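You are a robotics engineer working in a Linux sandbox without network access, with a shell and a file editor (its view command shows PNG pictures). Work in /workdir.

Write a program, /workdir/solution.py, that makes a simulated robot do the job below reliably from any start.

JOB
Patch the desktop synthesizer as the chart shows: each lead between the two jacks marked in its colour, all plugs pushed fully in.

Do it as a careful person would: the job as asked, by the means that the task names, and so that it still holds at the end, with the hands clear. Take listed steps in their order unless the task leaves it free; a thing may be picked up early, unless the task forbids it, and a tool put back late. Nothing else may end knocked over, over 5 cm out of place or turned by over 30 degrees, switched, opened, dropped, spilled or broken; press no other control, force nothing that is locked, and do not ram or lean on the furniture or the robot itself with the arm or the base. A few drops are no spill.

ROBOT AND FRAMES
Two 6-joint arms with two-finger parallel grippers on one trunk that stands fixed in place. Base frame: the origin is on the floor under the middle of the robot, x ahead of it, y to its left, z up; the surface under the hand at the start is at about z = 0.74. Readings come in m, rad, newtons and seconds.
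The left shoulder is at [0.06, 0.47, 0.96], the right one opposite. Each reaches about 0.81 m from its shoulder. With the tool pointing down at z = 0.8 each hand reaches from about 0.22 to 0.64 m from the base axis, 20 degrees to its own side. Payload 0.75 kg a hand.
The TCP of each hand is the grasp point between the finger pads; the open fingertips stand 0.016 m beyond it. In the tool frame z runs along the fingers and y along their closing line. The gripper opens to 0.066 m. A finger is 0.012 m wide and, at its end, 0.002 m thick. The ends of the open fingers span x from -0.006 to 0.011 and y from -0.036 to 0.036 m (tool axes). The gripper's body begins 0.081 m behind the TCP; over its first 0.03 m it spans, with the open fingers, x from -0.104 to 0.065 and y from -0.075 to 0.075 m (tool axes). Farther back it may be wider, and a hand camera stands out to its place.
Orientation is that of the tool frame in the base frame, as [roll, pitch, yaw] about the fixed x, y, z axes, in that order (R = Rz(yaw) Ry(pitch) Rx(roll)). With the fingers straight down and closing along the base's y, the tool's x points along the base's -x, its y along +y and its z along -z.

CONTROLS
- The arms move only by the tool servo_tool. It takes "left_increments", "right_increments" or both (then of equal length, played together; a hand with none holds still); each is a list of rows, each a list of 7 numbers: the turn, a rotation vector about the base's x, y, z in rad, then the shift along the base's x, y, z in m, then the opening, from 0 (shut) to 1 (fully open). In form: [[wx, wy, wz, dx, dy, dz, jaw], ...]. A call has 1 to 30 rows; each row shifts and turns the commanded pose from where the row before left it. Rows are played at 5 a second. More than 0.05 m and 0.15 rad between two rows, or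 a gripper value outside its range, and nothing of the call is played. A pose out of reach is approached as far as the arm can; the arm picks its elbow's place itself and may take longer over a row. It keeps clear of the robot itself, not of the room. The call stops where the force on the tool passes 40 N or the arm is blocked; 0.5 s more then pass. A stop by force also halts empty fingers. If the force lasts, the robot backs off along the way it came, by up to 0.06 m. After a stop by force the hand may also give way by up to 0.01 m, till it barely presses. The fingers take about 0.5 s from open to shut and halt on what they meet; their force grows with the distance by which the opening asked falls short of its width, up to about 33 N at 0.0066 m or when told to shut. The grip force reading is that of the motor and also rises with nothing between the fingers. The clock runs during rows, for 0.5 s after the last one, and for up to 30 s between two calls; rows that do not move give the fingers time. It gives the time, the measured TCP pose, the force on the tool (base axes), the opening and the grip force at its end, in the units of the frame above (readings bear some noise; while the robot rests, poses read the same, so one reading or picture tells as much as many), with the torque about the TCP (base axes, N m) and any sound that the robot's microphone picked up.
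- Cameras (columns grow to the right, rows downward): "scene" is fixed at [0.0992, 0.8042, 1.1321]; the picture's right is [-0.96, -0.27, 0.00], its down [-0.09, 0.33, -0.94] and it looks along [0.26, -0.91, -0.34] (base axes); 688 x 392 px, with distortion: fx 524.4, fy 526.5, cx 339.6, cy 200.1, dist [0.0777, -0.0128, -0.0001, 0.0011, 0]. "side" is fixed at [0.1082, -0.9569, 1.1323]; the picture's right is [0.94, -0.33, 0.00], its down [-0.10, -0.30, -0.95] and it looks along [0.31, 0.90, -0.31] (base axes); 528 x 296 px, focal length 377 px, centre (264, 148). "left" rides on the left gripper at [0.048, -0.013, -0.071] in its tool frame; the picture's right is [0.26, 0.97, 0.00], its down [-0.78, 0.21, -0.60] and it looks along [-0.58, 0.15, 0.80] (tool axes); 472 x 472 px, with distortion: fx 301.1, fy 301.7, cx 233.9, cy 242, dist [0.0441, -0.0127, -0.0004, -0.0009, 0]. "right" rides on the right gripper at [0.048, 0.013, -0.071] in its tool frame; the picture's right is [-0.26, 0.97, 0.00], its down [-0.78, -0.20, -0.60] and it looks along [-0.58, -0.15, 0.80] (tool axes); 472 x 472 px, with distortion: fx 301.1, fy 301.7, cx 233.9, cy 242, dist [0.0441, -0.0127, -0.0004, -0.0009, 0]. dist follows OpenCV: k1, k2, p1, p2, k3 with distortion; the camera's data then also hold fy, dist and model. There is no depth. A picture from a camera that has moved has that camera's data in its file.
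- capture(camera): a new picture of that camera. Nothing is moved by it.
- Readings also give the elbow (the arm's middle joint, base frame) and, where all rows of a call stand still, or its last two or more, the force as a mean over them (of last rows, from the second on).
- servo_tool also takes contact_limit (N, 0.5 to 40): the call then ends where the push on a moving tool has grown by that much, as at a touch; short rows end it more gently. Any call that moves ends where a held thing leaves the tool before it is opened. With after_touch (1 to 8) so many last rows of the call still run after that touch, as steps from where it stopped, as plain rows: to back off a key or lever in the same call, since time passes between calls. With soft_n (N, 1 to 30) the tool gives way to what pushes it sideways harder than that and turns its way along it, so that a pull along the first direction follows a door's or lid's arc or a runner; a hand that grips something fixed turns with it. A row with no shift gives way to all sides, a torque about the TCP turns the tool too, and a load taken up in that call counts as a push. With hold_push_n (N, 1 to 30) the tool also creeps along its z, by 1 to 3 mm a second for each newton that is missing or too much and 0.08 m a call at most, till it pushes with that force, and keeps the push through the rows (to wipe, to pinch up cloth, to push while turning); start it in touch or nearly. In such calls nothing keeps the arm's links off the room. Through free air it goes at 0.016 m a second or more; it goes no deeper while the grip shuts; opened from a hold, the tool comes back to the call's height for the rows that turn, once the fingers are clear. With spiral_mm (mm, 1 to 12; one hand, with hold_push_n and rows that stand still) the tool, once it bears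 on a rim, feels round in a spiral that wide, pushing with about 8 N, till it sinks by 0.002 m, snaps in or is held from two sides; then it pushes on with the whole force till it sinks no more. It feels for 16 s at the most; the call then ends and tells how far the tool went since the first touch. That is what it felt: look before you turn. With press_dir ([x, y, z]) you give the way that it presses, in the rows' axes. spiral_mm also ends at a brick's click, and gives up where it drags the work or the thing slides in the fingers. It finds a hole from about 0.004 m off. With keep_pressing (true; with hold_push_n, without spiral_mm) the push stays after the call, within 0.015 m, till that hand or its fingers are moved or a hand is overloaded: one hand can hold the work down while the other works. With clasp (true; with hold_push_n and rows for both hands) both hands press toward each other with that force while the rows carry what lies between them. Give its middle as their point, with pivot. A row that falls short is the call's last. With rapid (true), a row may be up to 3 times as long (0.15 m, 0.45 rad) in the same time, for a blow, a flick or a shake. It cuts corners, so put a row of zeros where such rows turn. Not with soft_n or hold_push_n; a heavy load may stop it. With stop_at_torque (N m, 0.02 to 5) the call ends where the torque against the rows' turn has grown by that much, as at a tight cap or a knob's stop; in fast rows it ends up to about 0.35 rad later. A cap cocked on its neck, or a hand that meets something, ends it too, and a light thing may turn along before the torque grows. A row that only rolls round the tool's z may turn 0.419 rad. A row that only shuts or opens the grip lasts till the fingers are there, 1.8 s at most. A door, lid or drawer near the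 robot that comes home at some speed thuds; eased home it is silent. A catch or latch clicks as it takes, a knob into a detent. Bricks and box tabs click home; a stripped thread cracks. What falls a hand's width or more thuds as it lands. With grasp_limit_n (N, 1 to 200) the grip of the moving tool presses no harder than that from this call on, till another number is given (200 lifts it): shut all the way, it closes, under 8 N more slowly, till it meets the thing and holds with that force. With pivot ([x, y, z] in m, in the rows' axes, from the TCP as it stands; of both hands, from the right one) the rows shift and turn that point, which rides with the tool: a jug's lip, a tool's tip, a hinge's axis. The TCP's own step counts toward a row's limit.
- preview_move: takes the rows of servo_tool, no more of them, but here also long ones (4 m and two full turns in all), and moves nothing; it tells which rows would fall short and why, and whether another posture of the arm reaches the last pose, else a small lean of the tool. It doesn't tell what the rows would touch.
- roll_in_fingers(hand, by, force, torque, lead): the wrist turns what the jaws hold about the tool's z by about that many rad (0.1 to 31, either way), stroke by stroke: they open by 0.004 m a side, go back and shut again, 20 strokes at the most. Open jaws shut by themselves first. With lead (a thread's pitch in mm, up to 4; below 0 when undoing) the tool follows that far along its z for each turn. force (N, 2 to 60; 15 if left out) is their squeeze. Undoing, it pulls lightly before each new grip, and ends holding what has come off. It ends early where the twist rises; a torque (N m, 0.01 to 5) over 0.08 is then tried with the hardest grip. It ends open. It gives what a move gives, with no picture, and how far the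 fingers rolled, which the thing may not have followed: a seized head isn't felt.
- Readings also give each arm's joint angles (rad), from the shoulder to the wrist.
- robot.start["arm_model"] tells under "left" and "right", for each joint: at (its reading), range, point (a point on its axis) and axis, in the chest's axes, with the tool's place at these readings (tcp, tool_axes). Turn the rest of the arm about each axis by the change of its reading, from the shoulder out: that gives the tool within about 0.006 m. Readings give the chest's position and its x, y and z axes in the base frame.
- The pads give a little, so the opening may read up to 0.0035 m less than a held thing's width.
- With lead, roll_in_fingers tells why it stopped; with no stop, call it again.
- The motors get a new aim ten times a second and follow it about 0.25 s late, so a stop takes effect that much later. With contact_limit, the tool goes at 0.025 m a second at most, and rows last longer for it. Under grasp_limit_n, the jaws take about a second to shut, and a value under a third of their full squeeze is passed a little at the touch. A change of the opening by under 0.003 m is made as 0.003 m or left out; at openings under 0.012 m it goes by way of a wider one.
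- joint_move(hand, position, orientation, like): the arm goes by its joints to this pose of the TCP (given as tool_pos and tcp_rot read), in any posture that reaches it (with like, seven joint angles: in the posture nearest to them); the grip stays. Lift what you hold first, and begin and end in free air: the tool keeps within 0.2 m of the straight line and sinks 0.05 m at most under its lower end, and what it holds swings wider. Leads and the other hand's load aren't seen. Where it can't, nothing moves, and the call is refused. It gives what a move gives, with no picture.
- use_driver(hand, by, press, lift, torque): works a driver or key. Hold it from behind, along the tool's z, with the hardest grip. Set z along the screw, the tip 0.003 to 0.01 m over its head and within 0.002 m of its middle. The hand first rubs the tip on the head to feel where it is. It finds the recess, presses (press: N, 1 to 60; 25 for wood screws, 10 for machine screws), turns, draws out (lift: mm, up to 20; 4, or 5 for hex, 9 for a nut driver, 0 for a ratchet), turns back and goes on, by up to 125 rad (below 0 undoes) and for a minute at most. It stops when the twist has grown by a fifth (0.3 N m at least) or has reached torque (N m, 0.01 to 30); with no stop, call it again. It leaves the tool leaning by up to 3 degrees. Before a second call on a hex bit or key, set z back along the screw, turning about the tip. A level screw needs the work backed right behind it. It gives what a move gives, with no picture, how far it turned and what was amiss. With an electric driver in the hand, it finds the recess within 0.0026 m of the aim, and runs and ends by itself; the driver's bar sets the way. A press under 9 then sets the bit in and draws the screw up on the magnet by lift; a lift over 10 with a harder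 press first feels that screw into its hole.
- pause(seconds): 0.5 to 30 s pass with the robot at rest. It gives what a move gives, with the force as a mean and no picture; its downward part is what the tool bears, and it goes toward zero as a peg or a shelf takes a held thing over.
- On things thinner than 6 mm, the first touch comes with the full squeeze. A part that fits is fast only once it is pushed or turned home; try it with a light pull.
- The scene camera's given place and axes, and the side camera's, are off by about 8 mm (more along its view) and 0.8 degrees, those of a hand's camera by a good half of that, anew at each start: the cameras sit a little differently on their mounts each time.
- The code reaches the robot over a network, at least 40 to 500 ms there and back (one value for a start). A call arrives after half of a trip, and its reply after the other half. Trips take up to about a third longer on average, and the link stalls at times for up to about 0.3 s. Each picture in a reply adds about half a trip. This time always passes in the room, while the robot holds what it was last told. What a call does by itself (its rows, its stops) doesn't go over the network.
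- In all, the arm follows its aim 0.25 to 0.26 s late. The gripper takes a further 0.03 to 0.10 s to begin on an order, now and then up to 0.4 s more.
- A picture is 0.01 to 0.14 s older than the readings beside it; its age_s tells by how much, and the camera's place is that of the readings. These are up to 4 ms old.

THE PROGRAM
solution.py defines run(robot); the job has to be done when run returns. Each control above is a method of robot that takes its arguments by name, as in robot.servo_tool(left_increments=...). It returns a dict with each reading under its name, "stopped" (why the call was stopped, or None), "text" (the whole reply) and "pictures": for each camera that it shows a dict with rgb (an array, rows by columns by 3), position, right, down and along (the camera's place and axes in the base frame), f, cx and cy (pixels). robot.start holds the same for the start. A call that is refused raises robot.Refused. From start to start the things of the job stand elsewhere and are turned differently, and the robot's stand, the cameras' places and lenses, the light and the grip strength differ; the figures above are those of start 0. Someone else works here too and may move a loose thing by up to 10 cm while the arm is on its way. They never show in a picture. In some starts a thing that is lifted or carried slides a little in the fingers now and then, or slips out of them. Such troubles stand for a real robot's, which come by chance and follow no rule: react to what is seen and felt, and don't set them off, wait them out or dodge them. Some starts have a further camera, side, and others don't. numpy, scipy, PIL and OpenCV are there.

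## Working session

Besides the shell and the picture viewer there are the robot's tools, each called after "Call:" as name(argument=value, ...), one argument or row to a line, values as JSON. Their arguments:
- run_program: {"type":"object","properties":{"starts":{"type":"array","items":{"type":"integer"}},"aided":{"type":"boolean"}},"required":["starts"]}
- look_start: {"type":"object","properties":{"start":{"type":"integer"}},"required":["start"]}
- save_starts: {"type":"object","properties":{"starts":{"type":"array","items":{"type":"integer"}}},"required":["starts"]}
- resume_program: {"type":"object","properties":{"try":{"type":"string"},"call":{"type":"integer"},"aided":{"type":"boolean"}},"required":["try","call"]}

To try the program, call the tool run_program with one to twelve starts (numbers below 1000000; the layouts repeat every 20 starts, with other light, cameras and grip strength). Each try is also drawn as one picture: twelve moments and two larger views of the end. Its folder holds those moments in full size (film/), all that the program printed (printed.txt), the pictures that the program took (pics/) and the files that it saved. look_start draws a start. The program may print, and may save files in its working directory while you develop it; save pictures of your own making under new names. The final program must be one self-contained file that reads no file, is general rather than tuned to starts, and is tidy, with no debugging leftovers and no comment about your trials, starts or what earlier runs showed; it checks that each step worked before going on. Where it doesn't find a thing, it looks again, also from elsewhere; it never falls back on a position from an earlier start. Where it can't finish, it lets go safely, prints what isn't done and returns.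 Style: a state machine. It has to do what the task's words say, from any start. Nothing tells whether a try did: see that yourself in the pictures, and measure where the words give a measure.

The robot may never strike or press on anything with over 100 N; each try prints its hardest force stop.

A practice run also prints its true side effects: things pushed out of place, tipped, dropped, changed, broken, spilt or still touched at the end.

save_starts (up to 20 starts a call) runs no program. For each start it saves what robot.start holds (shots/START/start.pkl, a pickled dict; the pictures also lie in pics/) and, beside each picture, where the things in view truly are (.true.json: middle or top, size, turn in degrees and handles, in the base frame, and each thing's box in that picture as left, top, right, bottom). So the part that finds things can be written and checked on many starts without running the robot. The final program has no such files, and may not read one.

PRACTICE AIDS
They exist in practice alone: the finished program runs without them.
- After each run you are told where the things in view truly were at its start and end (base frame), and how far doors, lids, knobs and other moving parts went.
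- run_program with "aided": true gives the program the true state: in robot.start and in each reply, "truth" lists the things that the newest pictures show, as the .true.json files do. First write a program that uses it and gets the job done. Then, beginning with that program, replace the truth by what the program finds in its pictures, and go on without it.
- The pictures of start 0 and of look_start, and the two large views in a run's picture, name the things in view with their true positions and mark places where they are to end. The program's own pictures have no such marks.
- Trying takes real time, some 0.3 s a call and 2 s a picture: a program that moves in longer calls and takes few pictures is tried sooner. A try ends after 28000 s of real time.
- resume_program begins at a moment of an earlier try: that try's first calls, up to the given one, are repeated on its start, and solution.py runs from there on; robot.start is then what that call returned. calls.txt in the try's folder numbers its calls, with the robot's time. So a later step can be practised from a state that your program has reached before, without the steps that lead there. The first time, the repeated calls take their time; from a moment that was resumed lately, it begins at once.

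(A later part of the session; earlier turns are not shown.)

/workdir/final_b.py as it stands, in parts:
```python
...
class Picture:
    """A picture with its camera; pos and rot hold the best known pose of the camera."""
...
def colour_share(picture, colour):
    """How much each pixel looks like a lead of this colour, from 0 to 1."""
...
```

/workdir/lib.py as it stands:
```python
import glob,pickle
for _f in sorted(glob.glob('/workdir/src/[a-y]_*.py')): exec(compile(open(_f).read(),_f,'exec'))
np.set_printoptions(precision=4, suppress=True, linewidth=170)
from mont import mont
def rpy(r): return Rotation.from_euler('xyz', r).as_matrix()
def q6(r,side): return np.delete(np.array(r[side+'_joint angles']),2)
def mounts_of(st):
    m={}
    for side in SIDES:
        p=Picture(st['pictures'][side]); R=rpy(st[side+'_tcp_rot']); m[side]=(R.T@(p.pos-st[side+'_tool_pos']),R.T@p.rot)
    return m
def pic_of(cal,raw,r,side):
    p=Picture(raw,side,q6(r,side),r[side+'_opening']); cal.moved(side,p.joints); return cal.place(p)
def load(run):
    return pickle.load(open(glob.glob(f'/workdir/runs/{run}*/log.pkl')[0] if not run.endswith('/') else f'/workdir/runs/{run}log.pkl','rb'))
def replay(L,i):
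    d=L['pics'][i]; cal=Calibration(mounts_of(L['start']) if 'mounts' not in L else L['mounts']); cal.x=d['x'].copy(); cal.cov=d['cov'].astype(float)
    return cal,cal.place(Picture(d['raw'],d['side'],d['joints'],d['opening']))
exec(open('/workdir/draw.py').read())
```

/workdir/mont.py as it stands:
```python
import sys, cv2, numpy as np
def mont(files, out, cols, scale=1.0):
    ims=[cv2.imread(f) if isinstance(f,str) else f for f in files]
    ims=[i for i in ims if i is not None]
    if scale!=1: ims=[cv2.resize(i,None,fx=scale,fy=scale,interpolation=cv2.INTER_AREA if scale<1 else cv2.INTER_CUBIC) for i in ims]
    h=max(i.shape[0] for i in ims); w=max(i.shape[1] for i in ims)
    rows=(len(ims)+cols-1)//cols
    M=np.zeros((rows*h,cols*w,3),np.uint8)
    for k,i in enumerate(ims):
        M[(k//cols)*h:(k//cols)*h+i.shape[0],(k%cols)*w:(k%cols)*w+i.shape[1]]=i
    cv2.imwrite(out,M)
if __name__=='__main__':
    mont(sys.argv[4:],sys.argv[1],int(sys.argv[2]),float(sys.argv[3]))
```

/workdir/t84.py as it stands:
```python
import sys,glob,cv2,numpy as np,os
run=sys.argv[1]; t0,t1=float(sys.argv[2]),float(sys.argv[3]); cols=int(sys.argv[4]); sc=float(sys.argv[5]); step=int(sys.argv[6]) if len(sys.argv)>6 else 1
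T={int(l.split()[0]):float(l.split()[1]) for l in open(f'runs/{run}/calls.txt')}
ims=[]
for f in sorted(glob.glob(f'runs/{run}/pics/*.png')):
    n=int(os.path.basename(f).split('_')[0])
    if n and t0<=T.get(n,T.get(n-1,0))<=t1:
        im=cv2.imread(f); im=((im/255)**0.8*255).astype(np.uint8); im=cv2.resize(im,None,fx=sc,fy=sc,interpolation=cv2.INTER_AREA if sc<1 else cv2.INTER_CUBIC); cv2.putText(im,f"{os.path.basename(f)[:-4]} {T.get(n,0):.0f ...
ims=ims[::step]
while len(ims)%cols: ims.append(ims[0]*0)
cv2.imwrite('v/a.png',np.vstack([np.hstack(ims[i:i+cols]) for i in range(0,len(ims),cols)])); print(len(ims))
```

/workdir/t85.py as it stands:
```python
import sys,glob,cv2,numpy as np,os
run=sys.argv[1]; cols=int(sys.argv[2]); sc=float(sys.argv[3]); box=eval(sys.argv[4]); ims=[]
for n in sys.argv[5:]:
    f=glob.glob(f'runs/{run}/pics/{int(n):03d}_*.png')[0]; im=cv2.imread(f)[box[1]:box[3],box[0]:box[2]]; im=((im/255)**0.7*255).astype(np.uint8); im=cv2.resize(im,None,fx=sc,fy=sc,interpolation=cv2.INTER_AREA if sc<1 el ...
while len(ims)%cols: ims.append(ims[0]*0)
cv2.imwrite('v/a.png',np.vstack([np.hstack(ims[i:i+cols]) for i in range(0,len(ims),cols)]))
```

View /workdir/runs/038_start93/film.png

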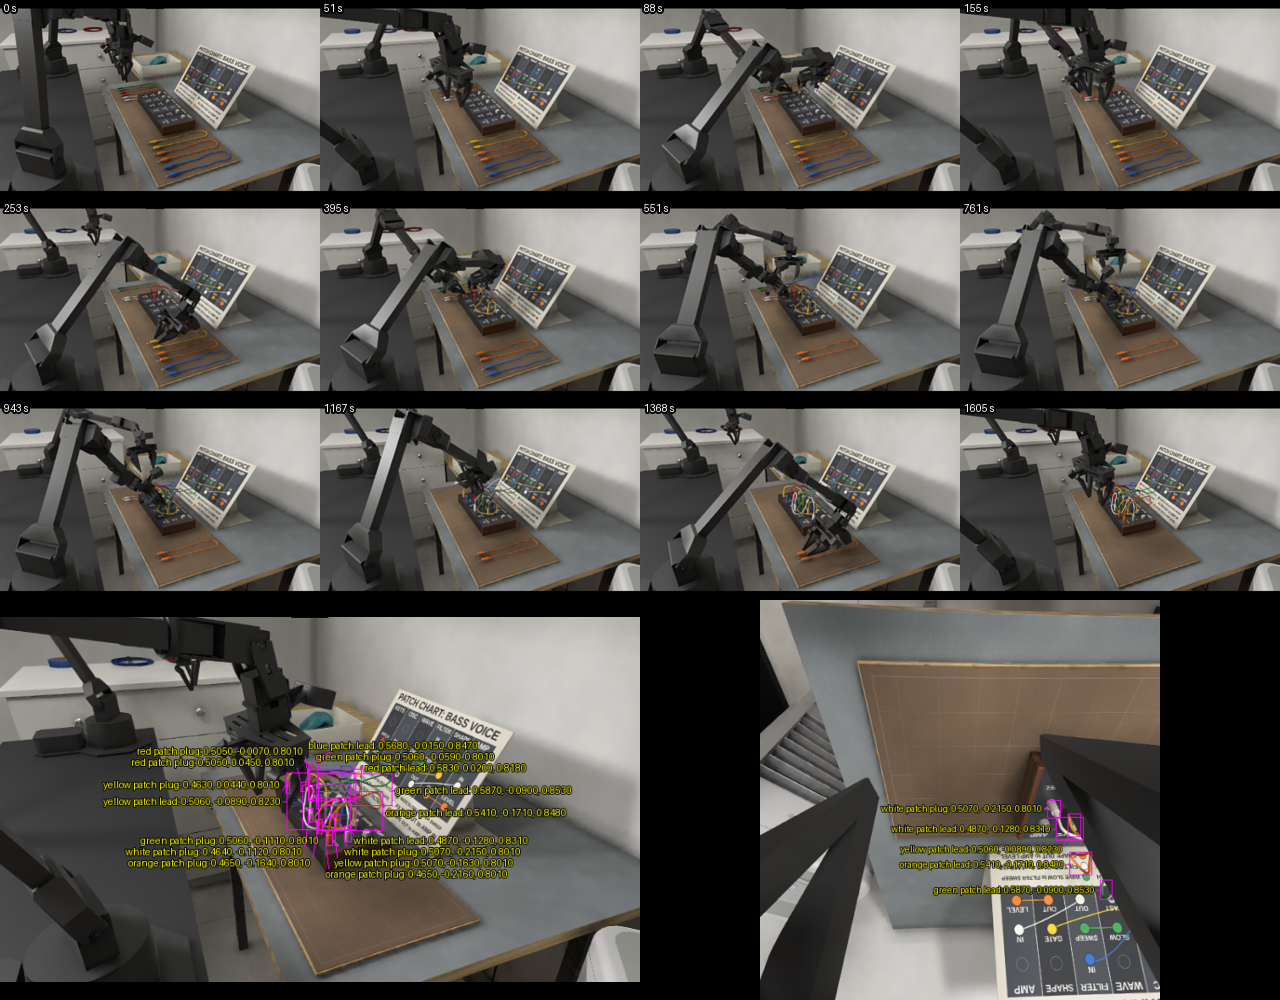

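```bash
cd /workdir; python t85.py 038_start92 3 1.1 '(0,0,472,400)' 676 678 680 683 685 687
```

```text
(no output)
```

View /workdir/v/a.png

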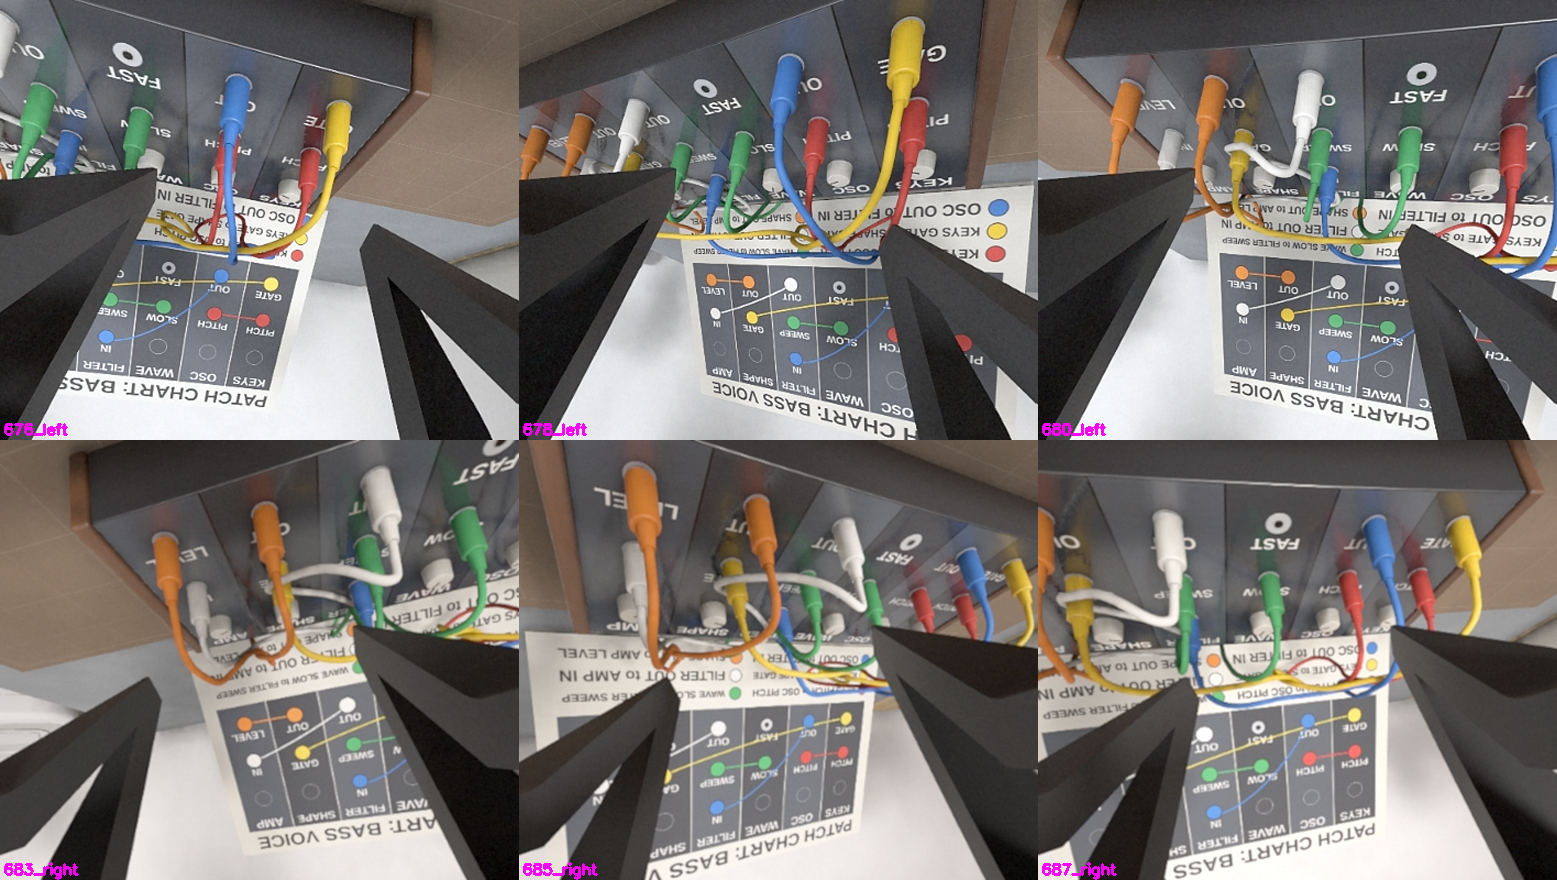

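```bash
cd /workdir; cat > t94.py <<'E'
from lib import *
import sys,json,os
run=sys.argv[1]; rows=[]
for s in sys.argv[2:]:
    F=sorted(glob.glob(f'runs/{run}_start{s}/pics/*.png'),key=lambda f:int(os.path.basename(f).split('_')[0]))[-6:]
    ims=[]
    for f in (F[0],F[1],F[2]):
        raw=json.load(open(f[:-3]+'json')); im=cv2.imread(f); raw['rgb']=im[...,::-1]; P=Picture(raw)
        m=(colour_share(P,'blue')>0.6).astype(np.uint8); m[205:]=0
        d=cv2.distanceTransform(m,cv2.DIST_L2,3); n,lab,st,mid=cv2.connectedComponentsWithStats((d>4.5).astype(np.uint8))
        B=sorted(range(1,n),key=lambda k:-st[k,4])[:2]; B=sorted(B,key=lambda k:mid[k][1])
        big=cv2.copyMakeBorder(((im/255)**0.7*255).astype(np.uint8),60,60,60,60,cv2.BORDER_CONSTANT)
        for k in (B+[None,None])[:2]:
            if k is None: ims.append(np.zeros((240,240,3),np.uint8)); continue
            x,y=np.int32(mid[k])+60; c=cv2.resize(big[y-42:y+38,x-40:x+40],(240,240),interpolation=cv2.INTER_CUBIC); cv2.putText(c,s,(3,232),0,.7,(255,0,255),2); ims.append(c)
    rows.append(np.hstack(ims))
cv2.imwrite('v/a.png',np.vstack(rows))
E
python t94.py 038 92 93 94 95 96 97; cp v/a.png v/b.png; python t94.py 038 98 99 100 101 102 106
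```

```text
(no output)
```

View /workdir/v/b.png

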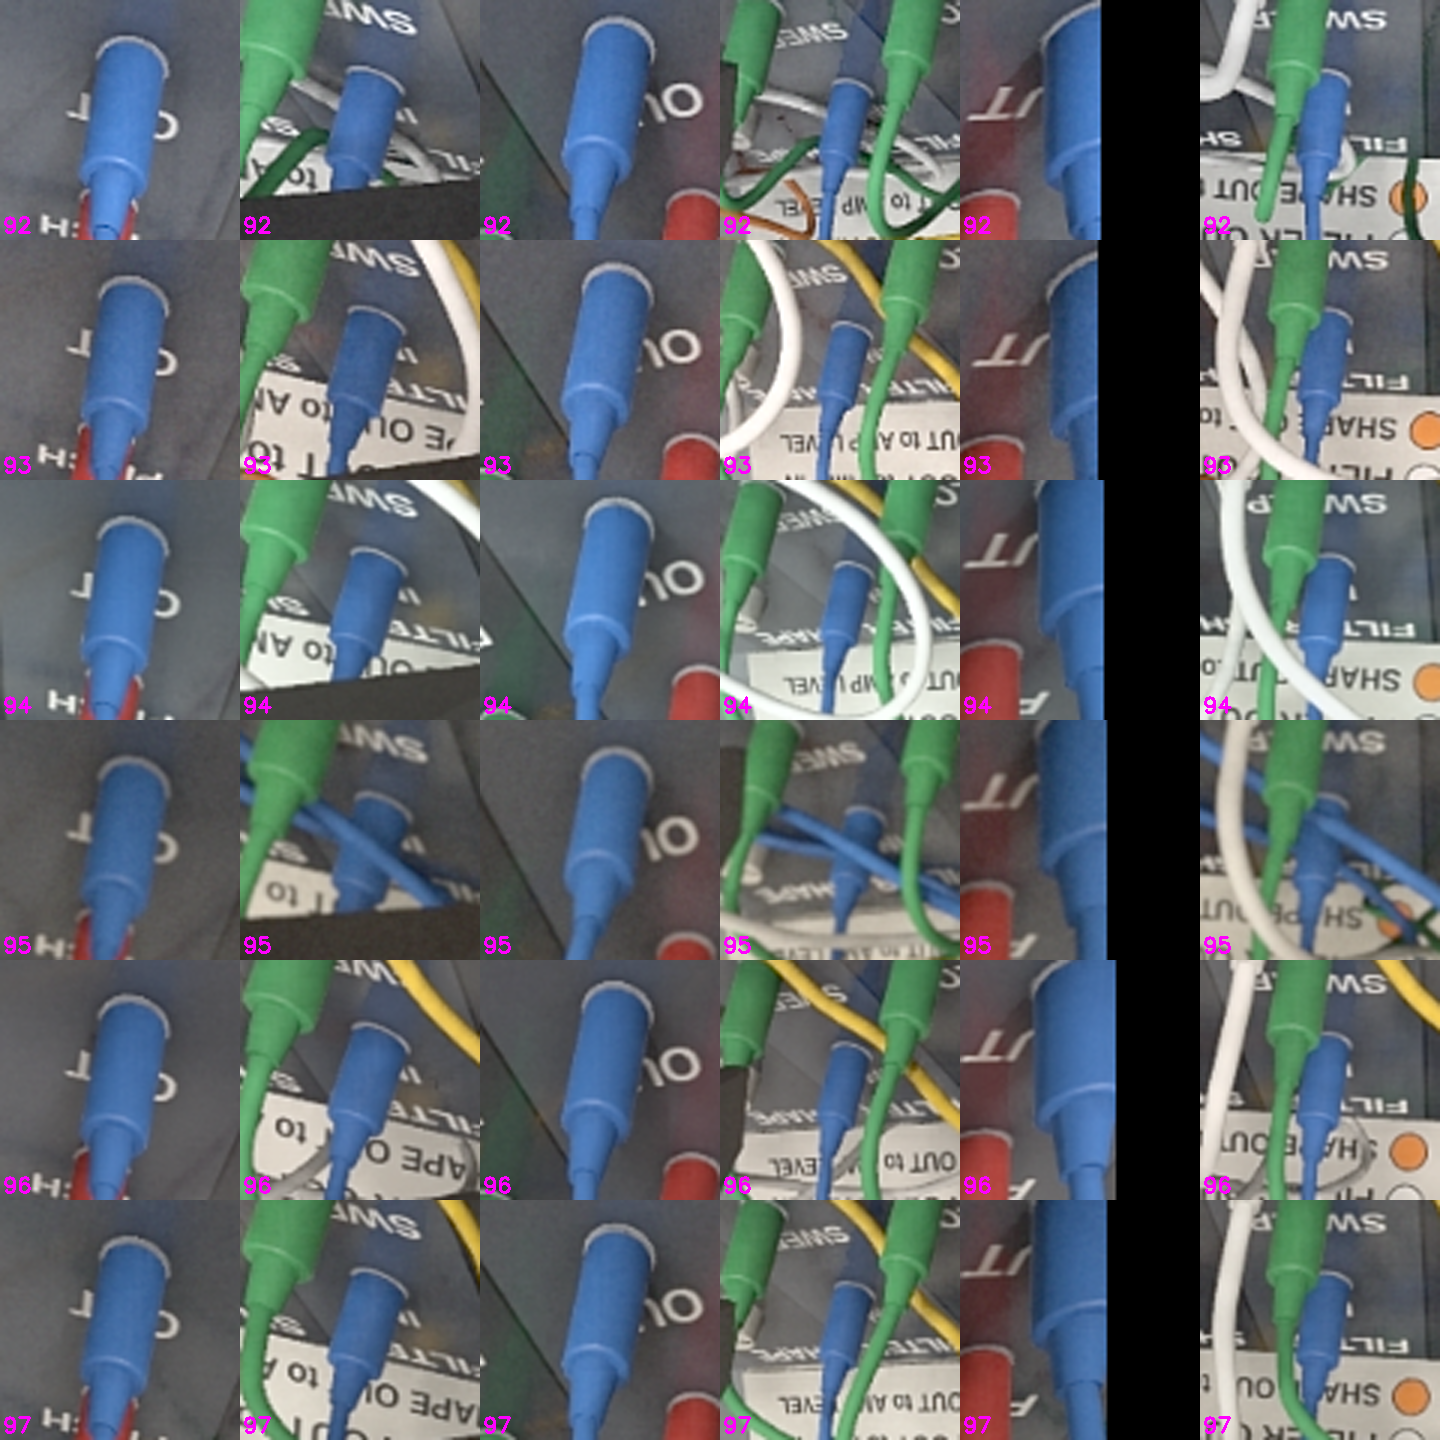

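View /workdir/v/a.png

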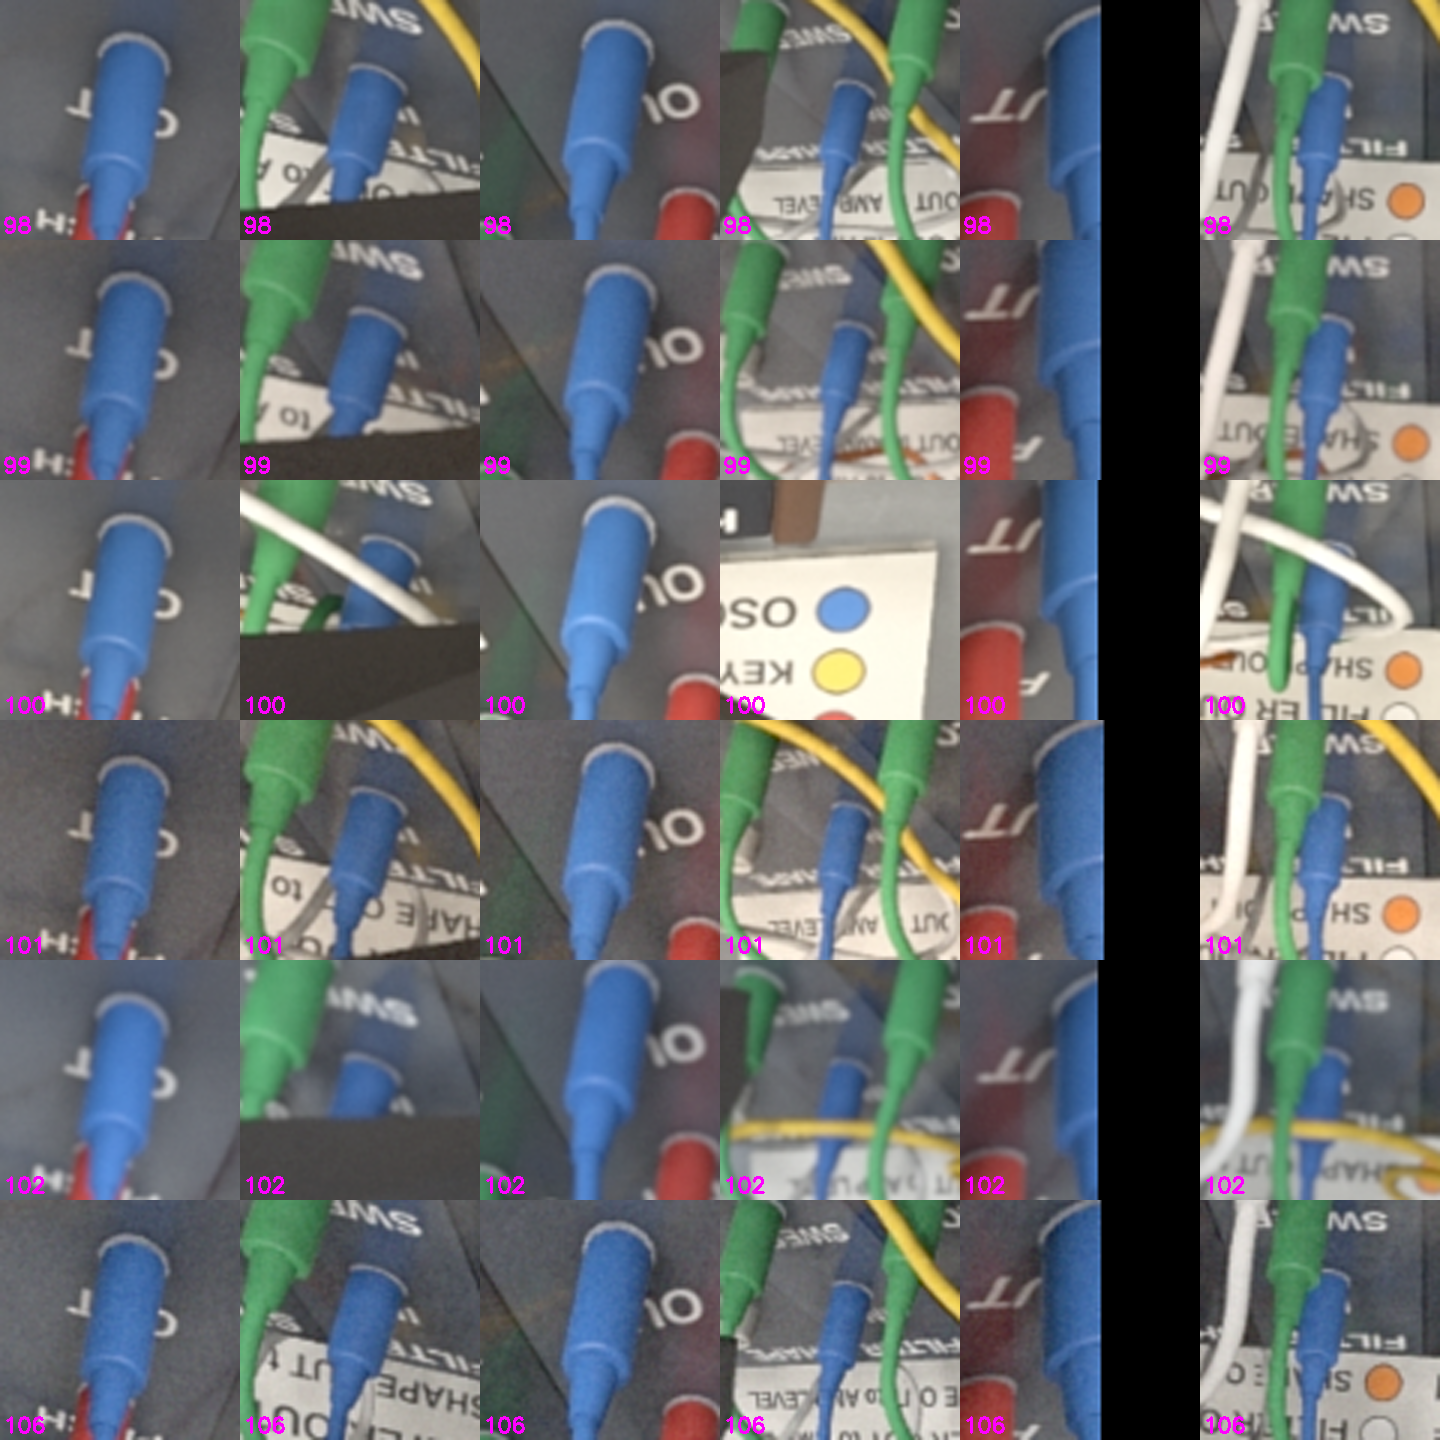

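```bash
cd /workdir; head -5 runs/038_start93/calls.txt; cat runs/038_start*/calls.txt | cut -d' ' -f3- | sed 's/[0-9.-]\+//g' | sort | uniq -c | sort -rn | head; cmp solution.py runs/038_start93/solution.py && echo same; ls runs/038_start93/pics/*.png | wc -l; python t84.py 038_start93 60 260 8 0.42
```

```text
1 2.5 s servo_tool
2 4.4 s servo_tool
3 4.5 s capture
4 7.3 s servo_tool
5 7.5 s capture
   5233 s servo_tool
   2275 s capture
same
288
32
```

View /workdir/v/a.png

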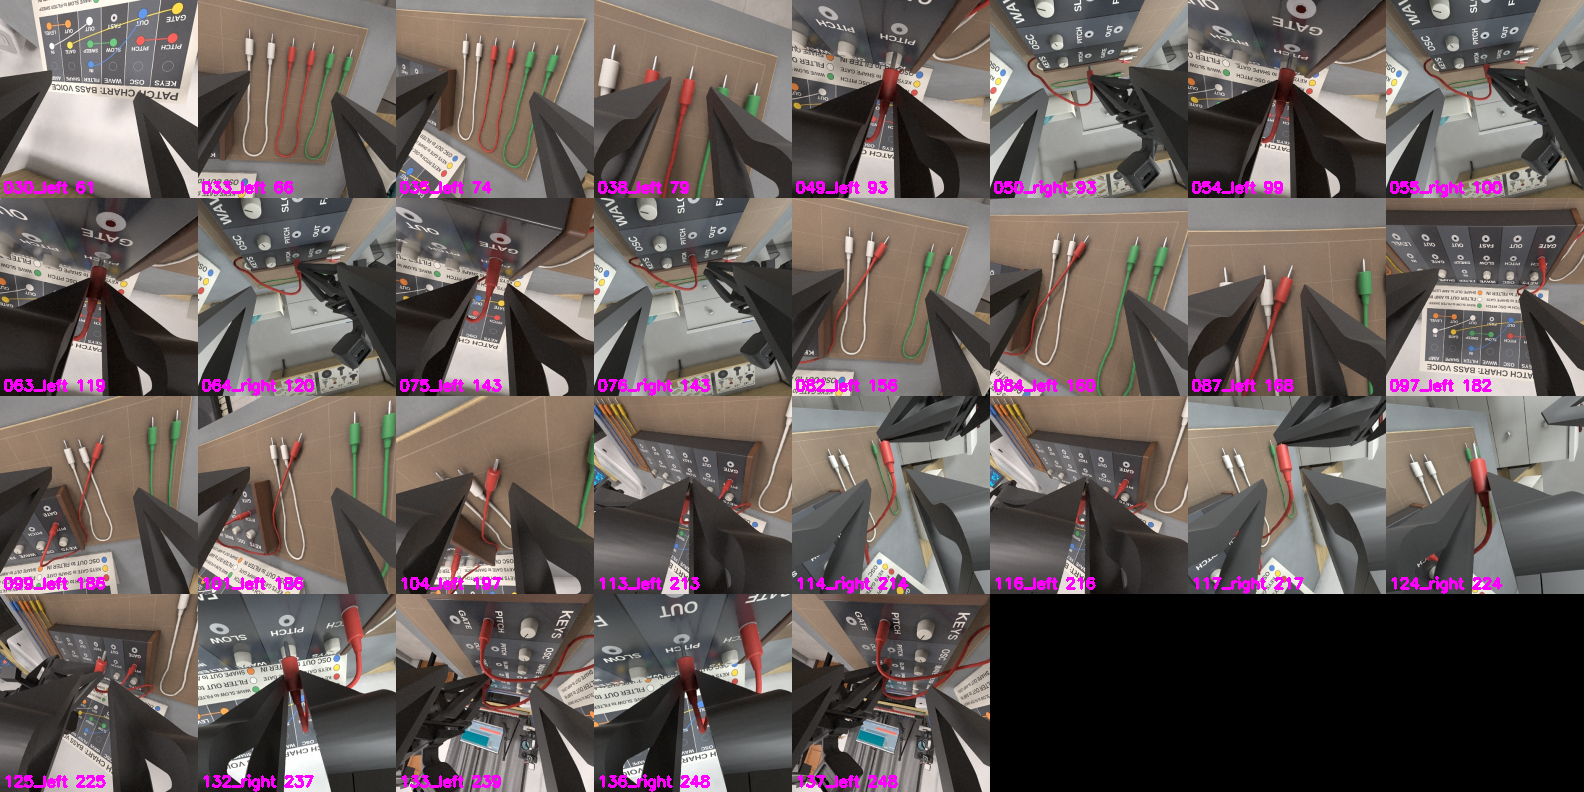

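```bash
cd /workdir; sed -n 1,60p solution.py; grep -n -i -E "trial|start [0-9]|earlier run|debug|TODO|truth|aided" solution.py; grep -n "print(" solution.py
```

```text
"""Patch the desktop synthesizer as its chart shows."""

import itertools
from collections import Counter, namedtuple
from contextlib import suppress

import cv2
import numpy as np
from scipy.ndimage import map_coordinates
from scipy.spatial.distance import cdist
from scipy.spatial.transform import Rotation

# --------------------------------------------------------------------------
# Shapes of the things (metres)
# --------------------------------------------------------------------------

SIDES = ("left", "right")
OTHER = {"left": "right", "right": "left"}
INWARD = {"left": -1.0, "right": 1.0}   # the way along y from a shoulder to the middle
UP = np.array([0.0, 0.0, 1.0])

MAT_Z = 0.749
PANEL_Z = 0.7915
# Jacks and knobs as (column, row): columns count from the left, rows from the back.
JACKS = [(column, row) for column in range(6) for row in (1, 2)] + [(3, 0)]
KNOBS = [(column, 0) for column in range(6) if column != 3]
COLUMN_PITCH, ROW_PITCH = 0.052, 0.042
RING_RADIUS = 0.0064
HOLE_RADIUS = 0.002


def grid_place(spot):
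    """Place of a jack or knob in the panel's frame (x to the back, y to the left)."""
    column, row = spot
    return np.array([(1 - row) * ROW_PITCH, (2.5 - column) * COLUMN_PITCH, 0.0])


JACK_PLACES = np.array([grid_place(jack) for jack in JACKS])


# --------------------------------------------------------------------------
# Geometry and kinematics
# --------------------------------------------------------------------------

def rot_x(angle):
    c, s = np.cos(angle), np.sin(angle)
    return np.array([[1, 0, 0], [0, c, -s], [0, s, c]])


def rot_y(angle):
    c, s = np.cos(angle), np.sin(angle)
    return np.array([[c, 0, s], [0, 1, 0], [-s, 0, c]])


def rot_z(angle):
    c, s = np.cos(angle), np.sin(angle)
    return np.array([[c, -s, 0], [s, c, 0], [0, 0, 1]])


def turn(vector):
604:        trial = pixels[finger] + shifts[:, None]
605:        outer, inner = (picture.sample(smooth, trial + way * normals[finger]) + 15 for way in (2, -2))
735:def climb(merit, trials, scatter):
736:    """The parameters of the greatest merit, sought round the best of these trials."""
739:        best = trials[np.argsort(-merit(trials))[:25]]
741:        trials = np.vstack([best, random.multivariate_normal(best[0], spread, 200)])
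742:    return trials[[merit(trials).argmax()]]
765:    trials = meant + grid_of(swivel * np.linspace(-2.4, 2.4, round(80 * swivel) + 1), np.arange(-0.0088, 0.0089, 0.0008),
767:    return poses(climb(merit, trials, (0.02, 0.0003, 0.0003, 0.0003)))
792:    trials = grid_of(np.arange(-0.004, 0.0041, 0.0008), np.arange(-0.0024, 0.0025, 0.0006), [0], turns, [0])
793:    best = climb(merit_in(views[:1]), trials, (0.0004, 0.0003, 0, 0.02, 0))
796:        trials = best + grid_of((-0.001, 0, 0.001), [0], drops, [0], np.arange(-0.9, 0.91, 0.1))
797:        best = climb(merit_in(views), trials, (0.0004, 0.0003, 0.001, 0.02, 0.05))
1632:                print(f"Trouble: {trouble}")
2143:        print("Trouble: the synthesizer could not be found again")
2168:            print("Not done: no lead is patched, as the panel or the chart could not be made out.")
2171:                print(f"Not done: no {colour} plug is in the jack of column {column + 1}, row {row + 1}.")
2173:                print(f"Not done: the {colour} plug in column {column + 1}, row {row + 1} is not fully in.")
```

```bash
cd /workdir; python t84.py 038_start93 830 1290 11 0.36
```

```text
77
```

View /workdir/v/a.png

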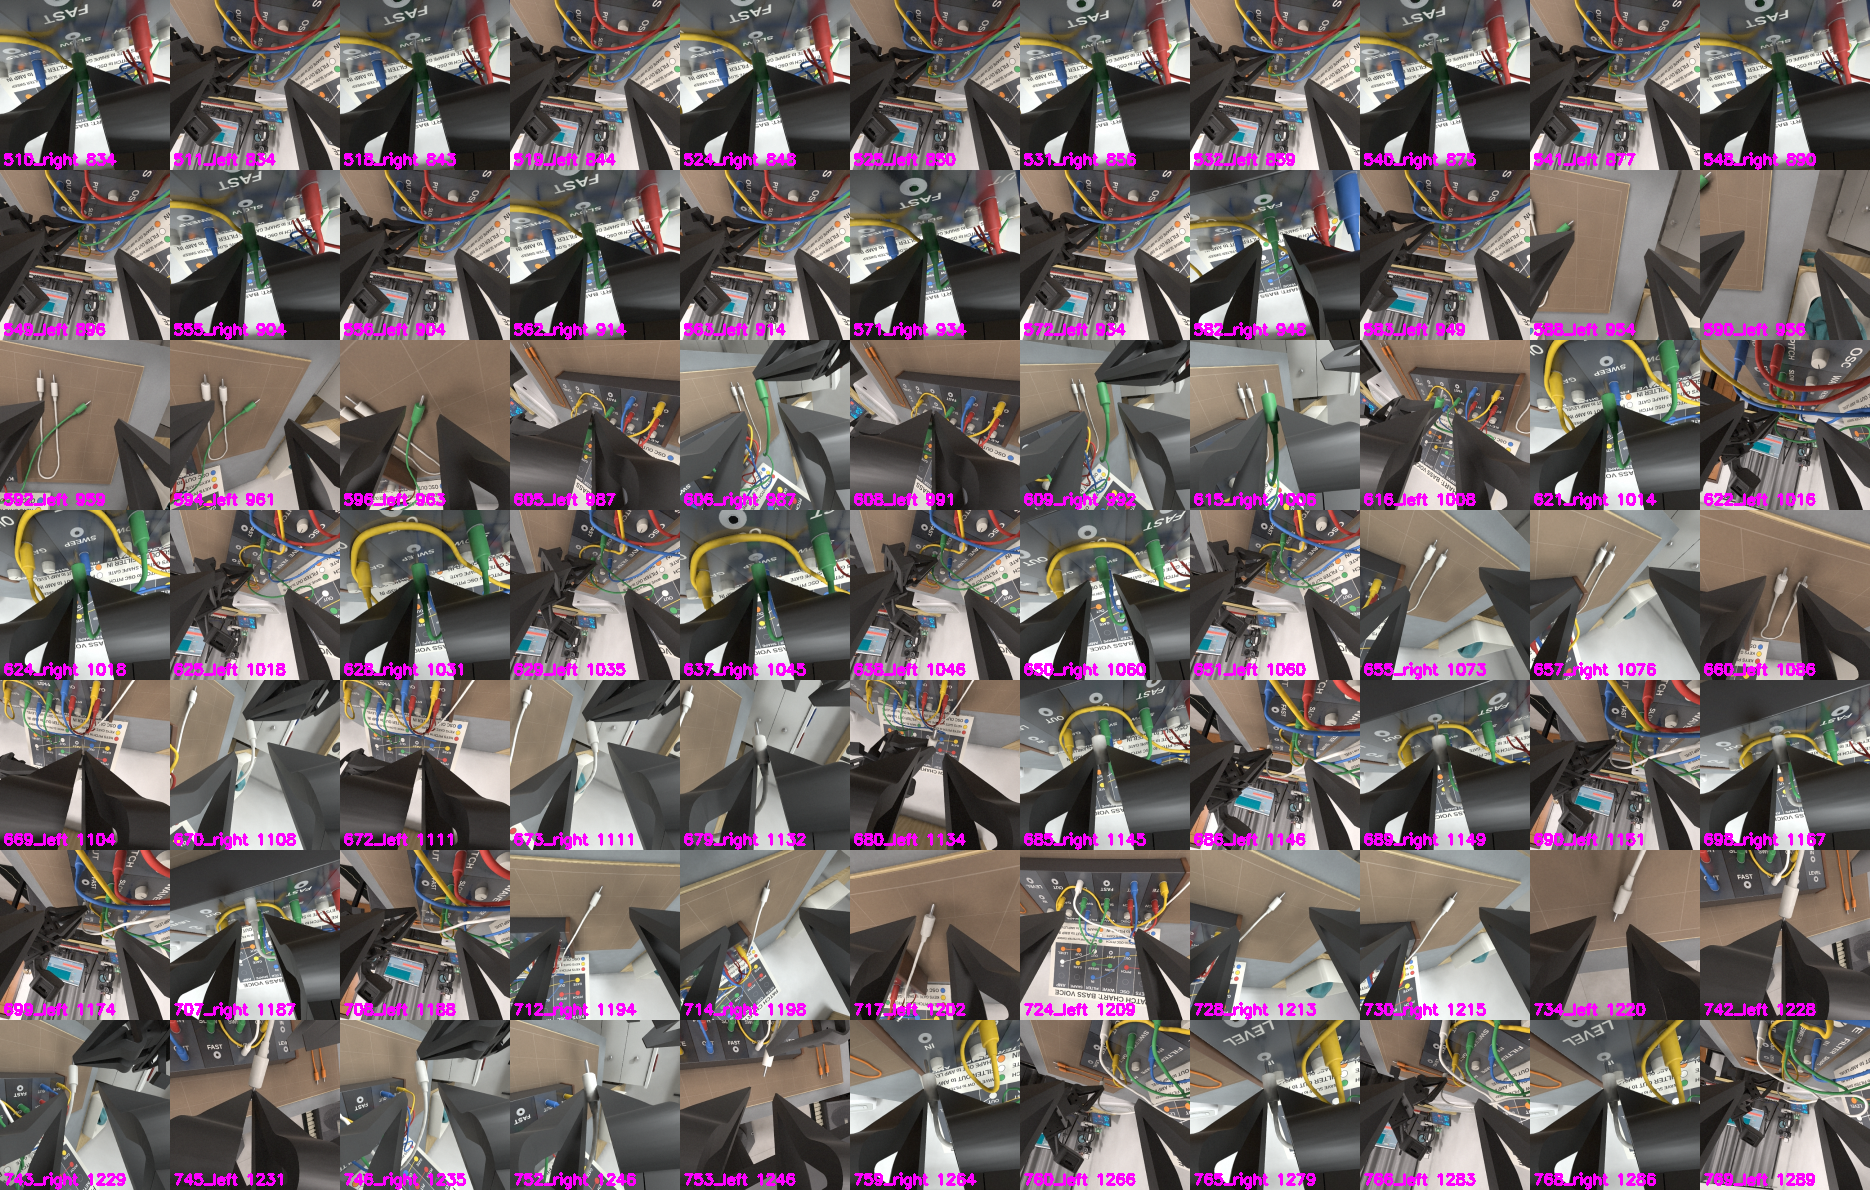

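```bash
cd /workdir; python t84.py 038_start93 1280 1440 9 0.42
```

```text
27
```

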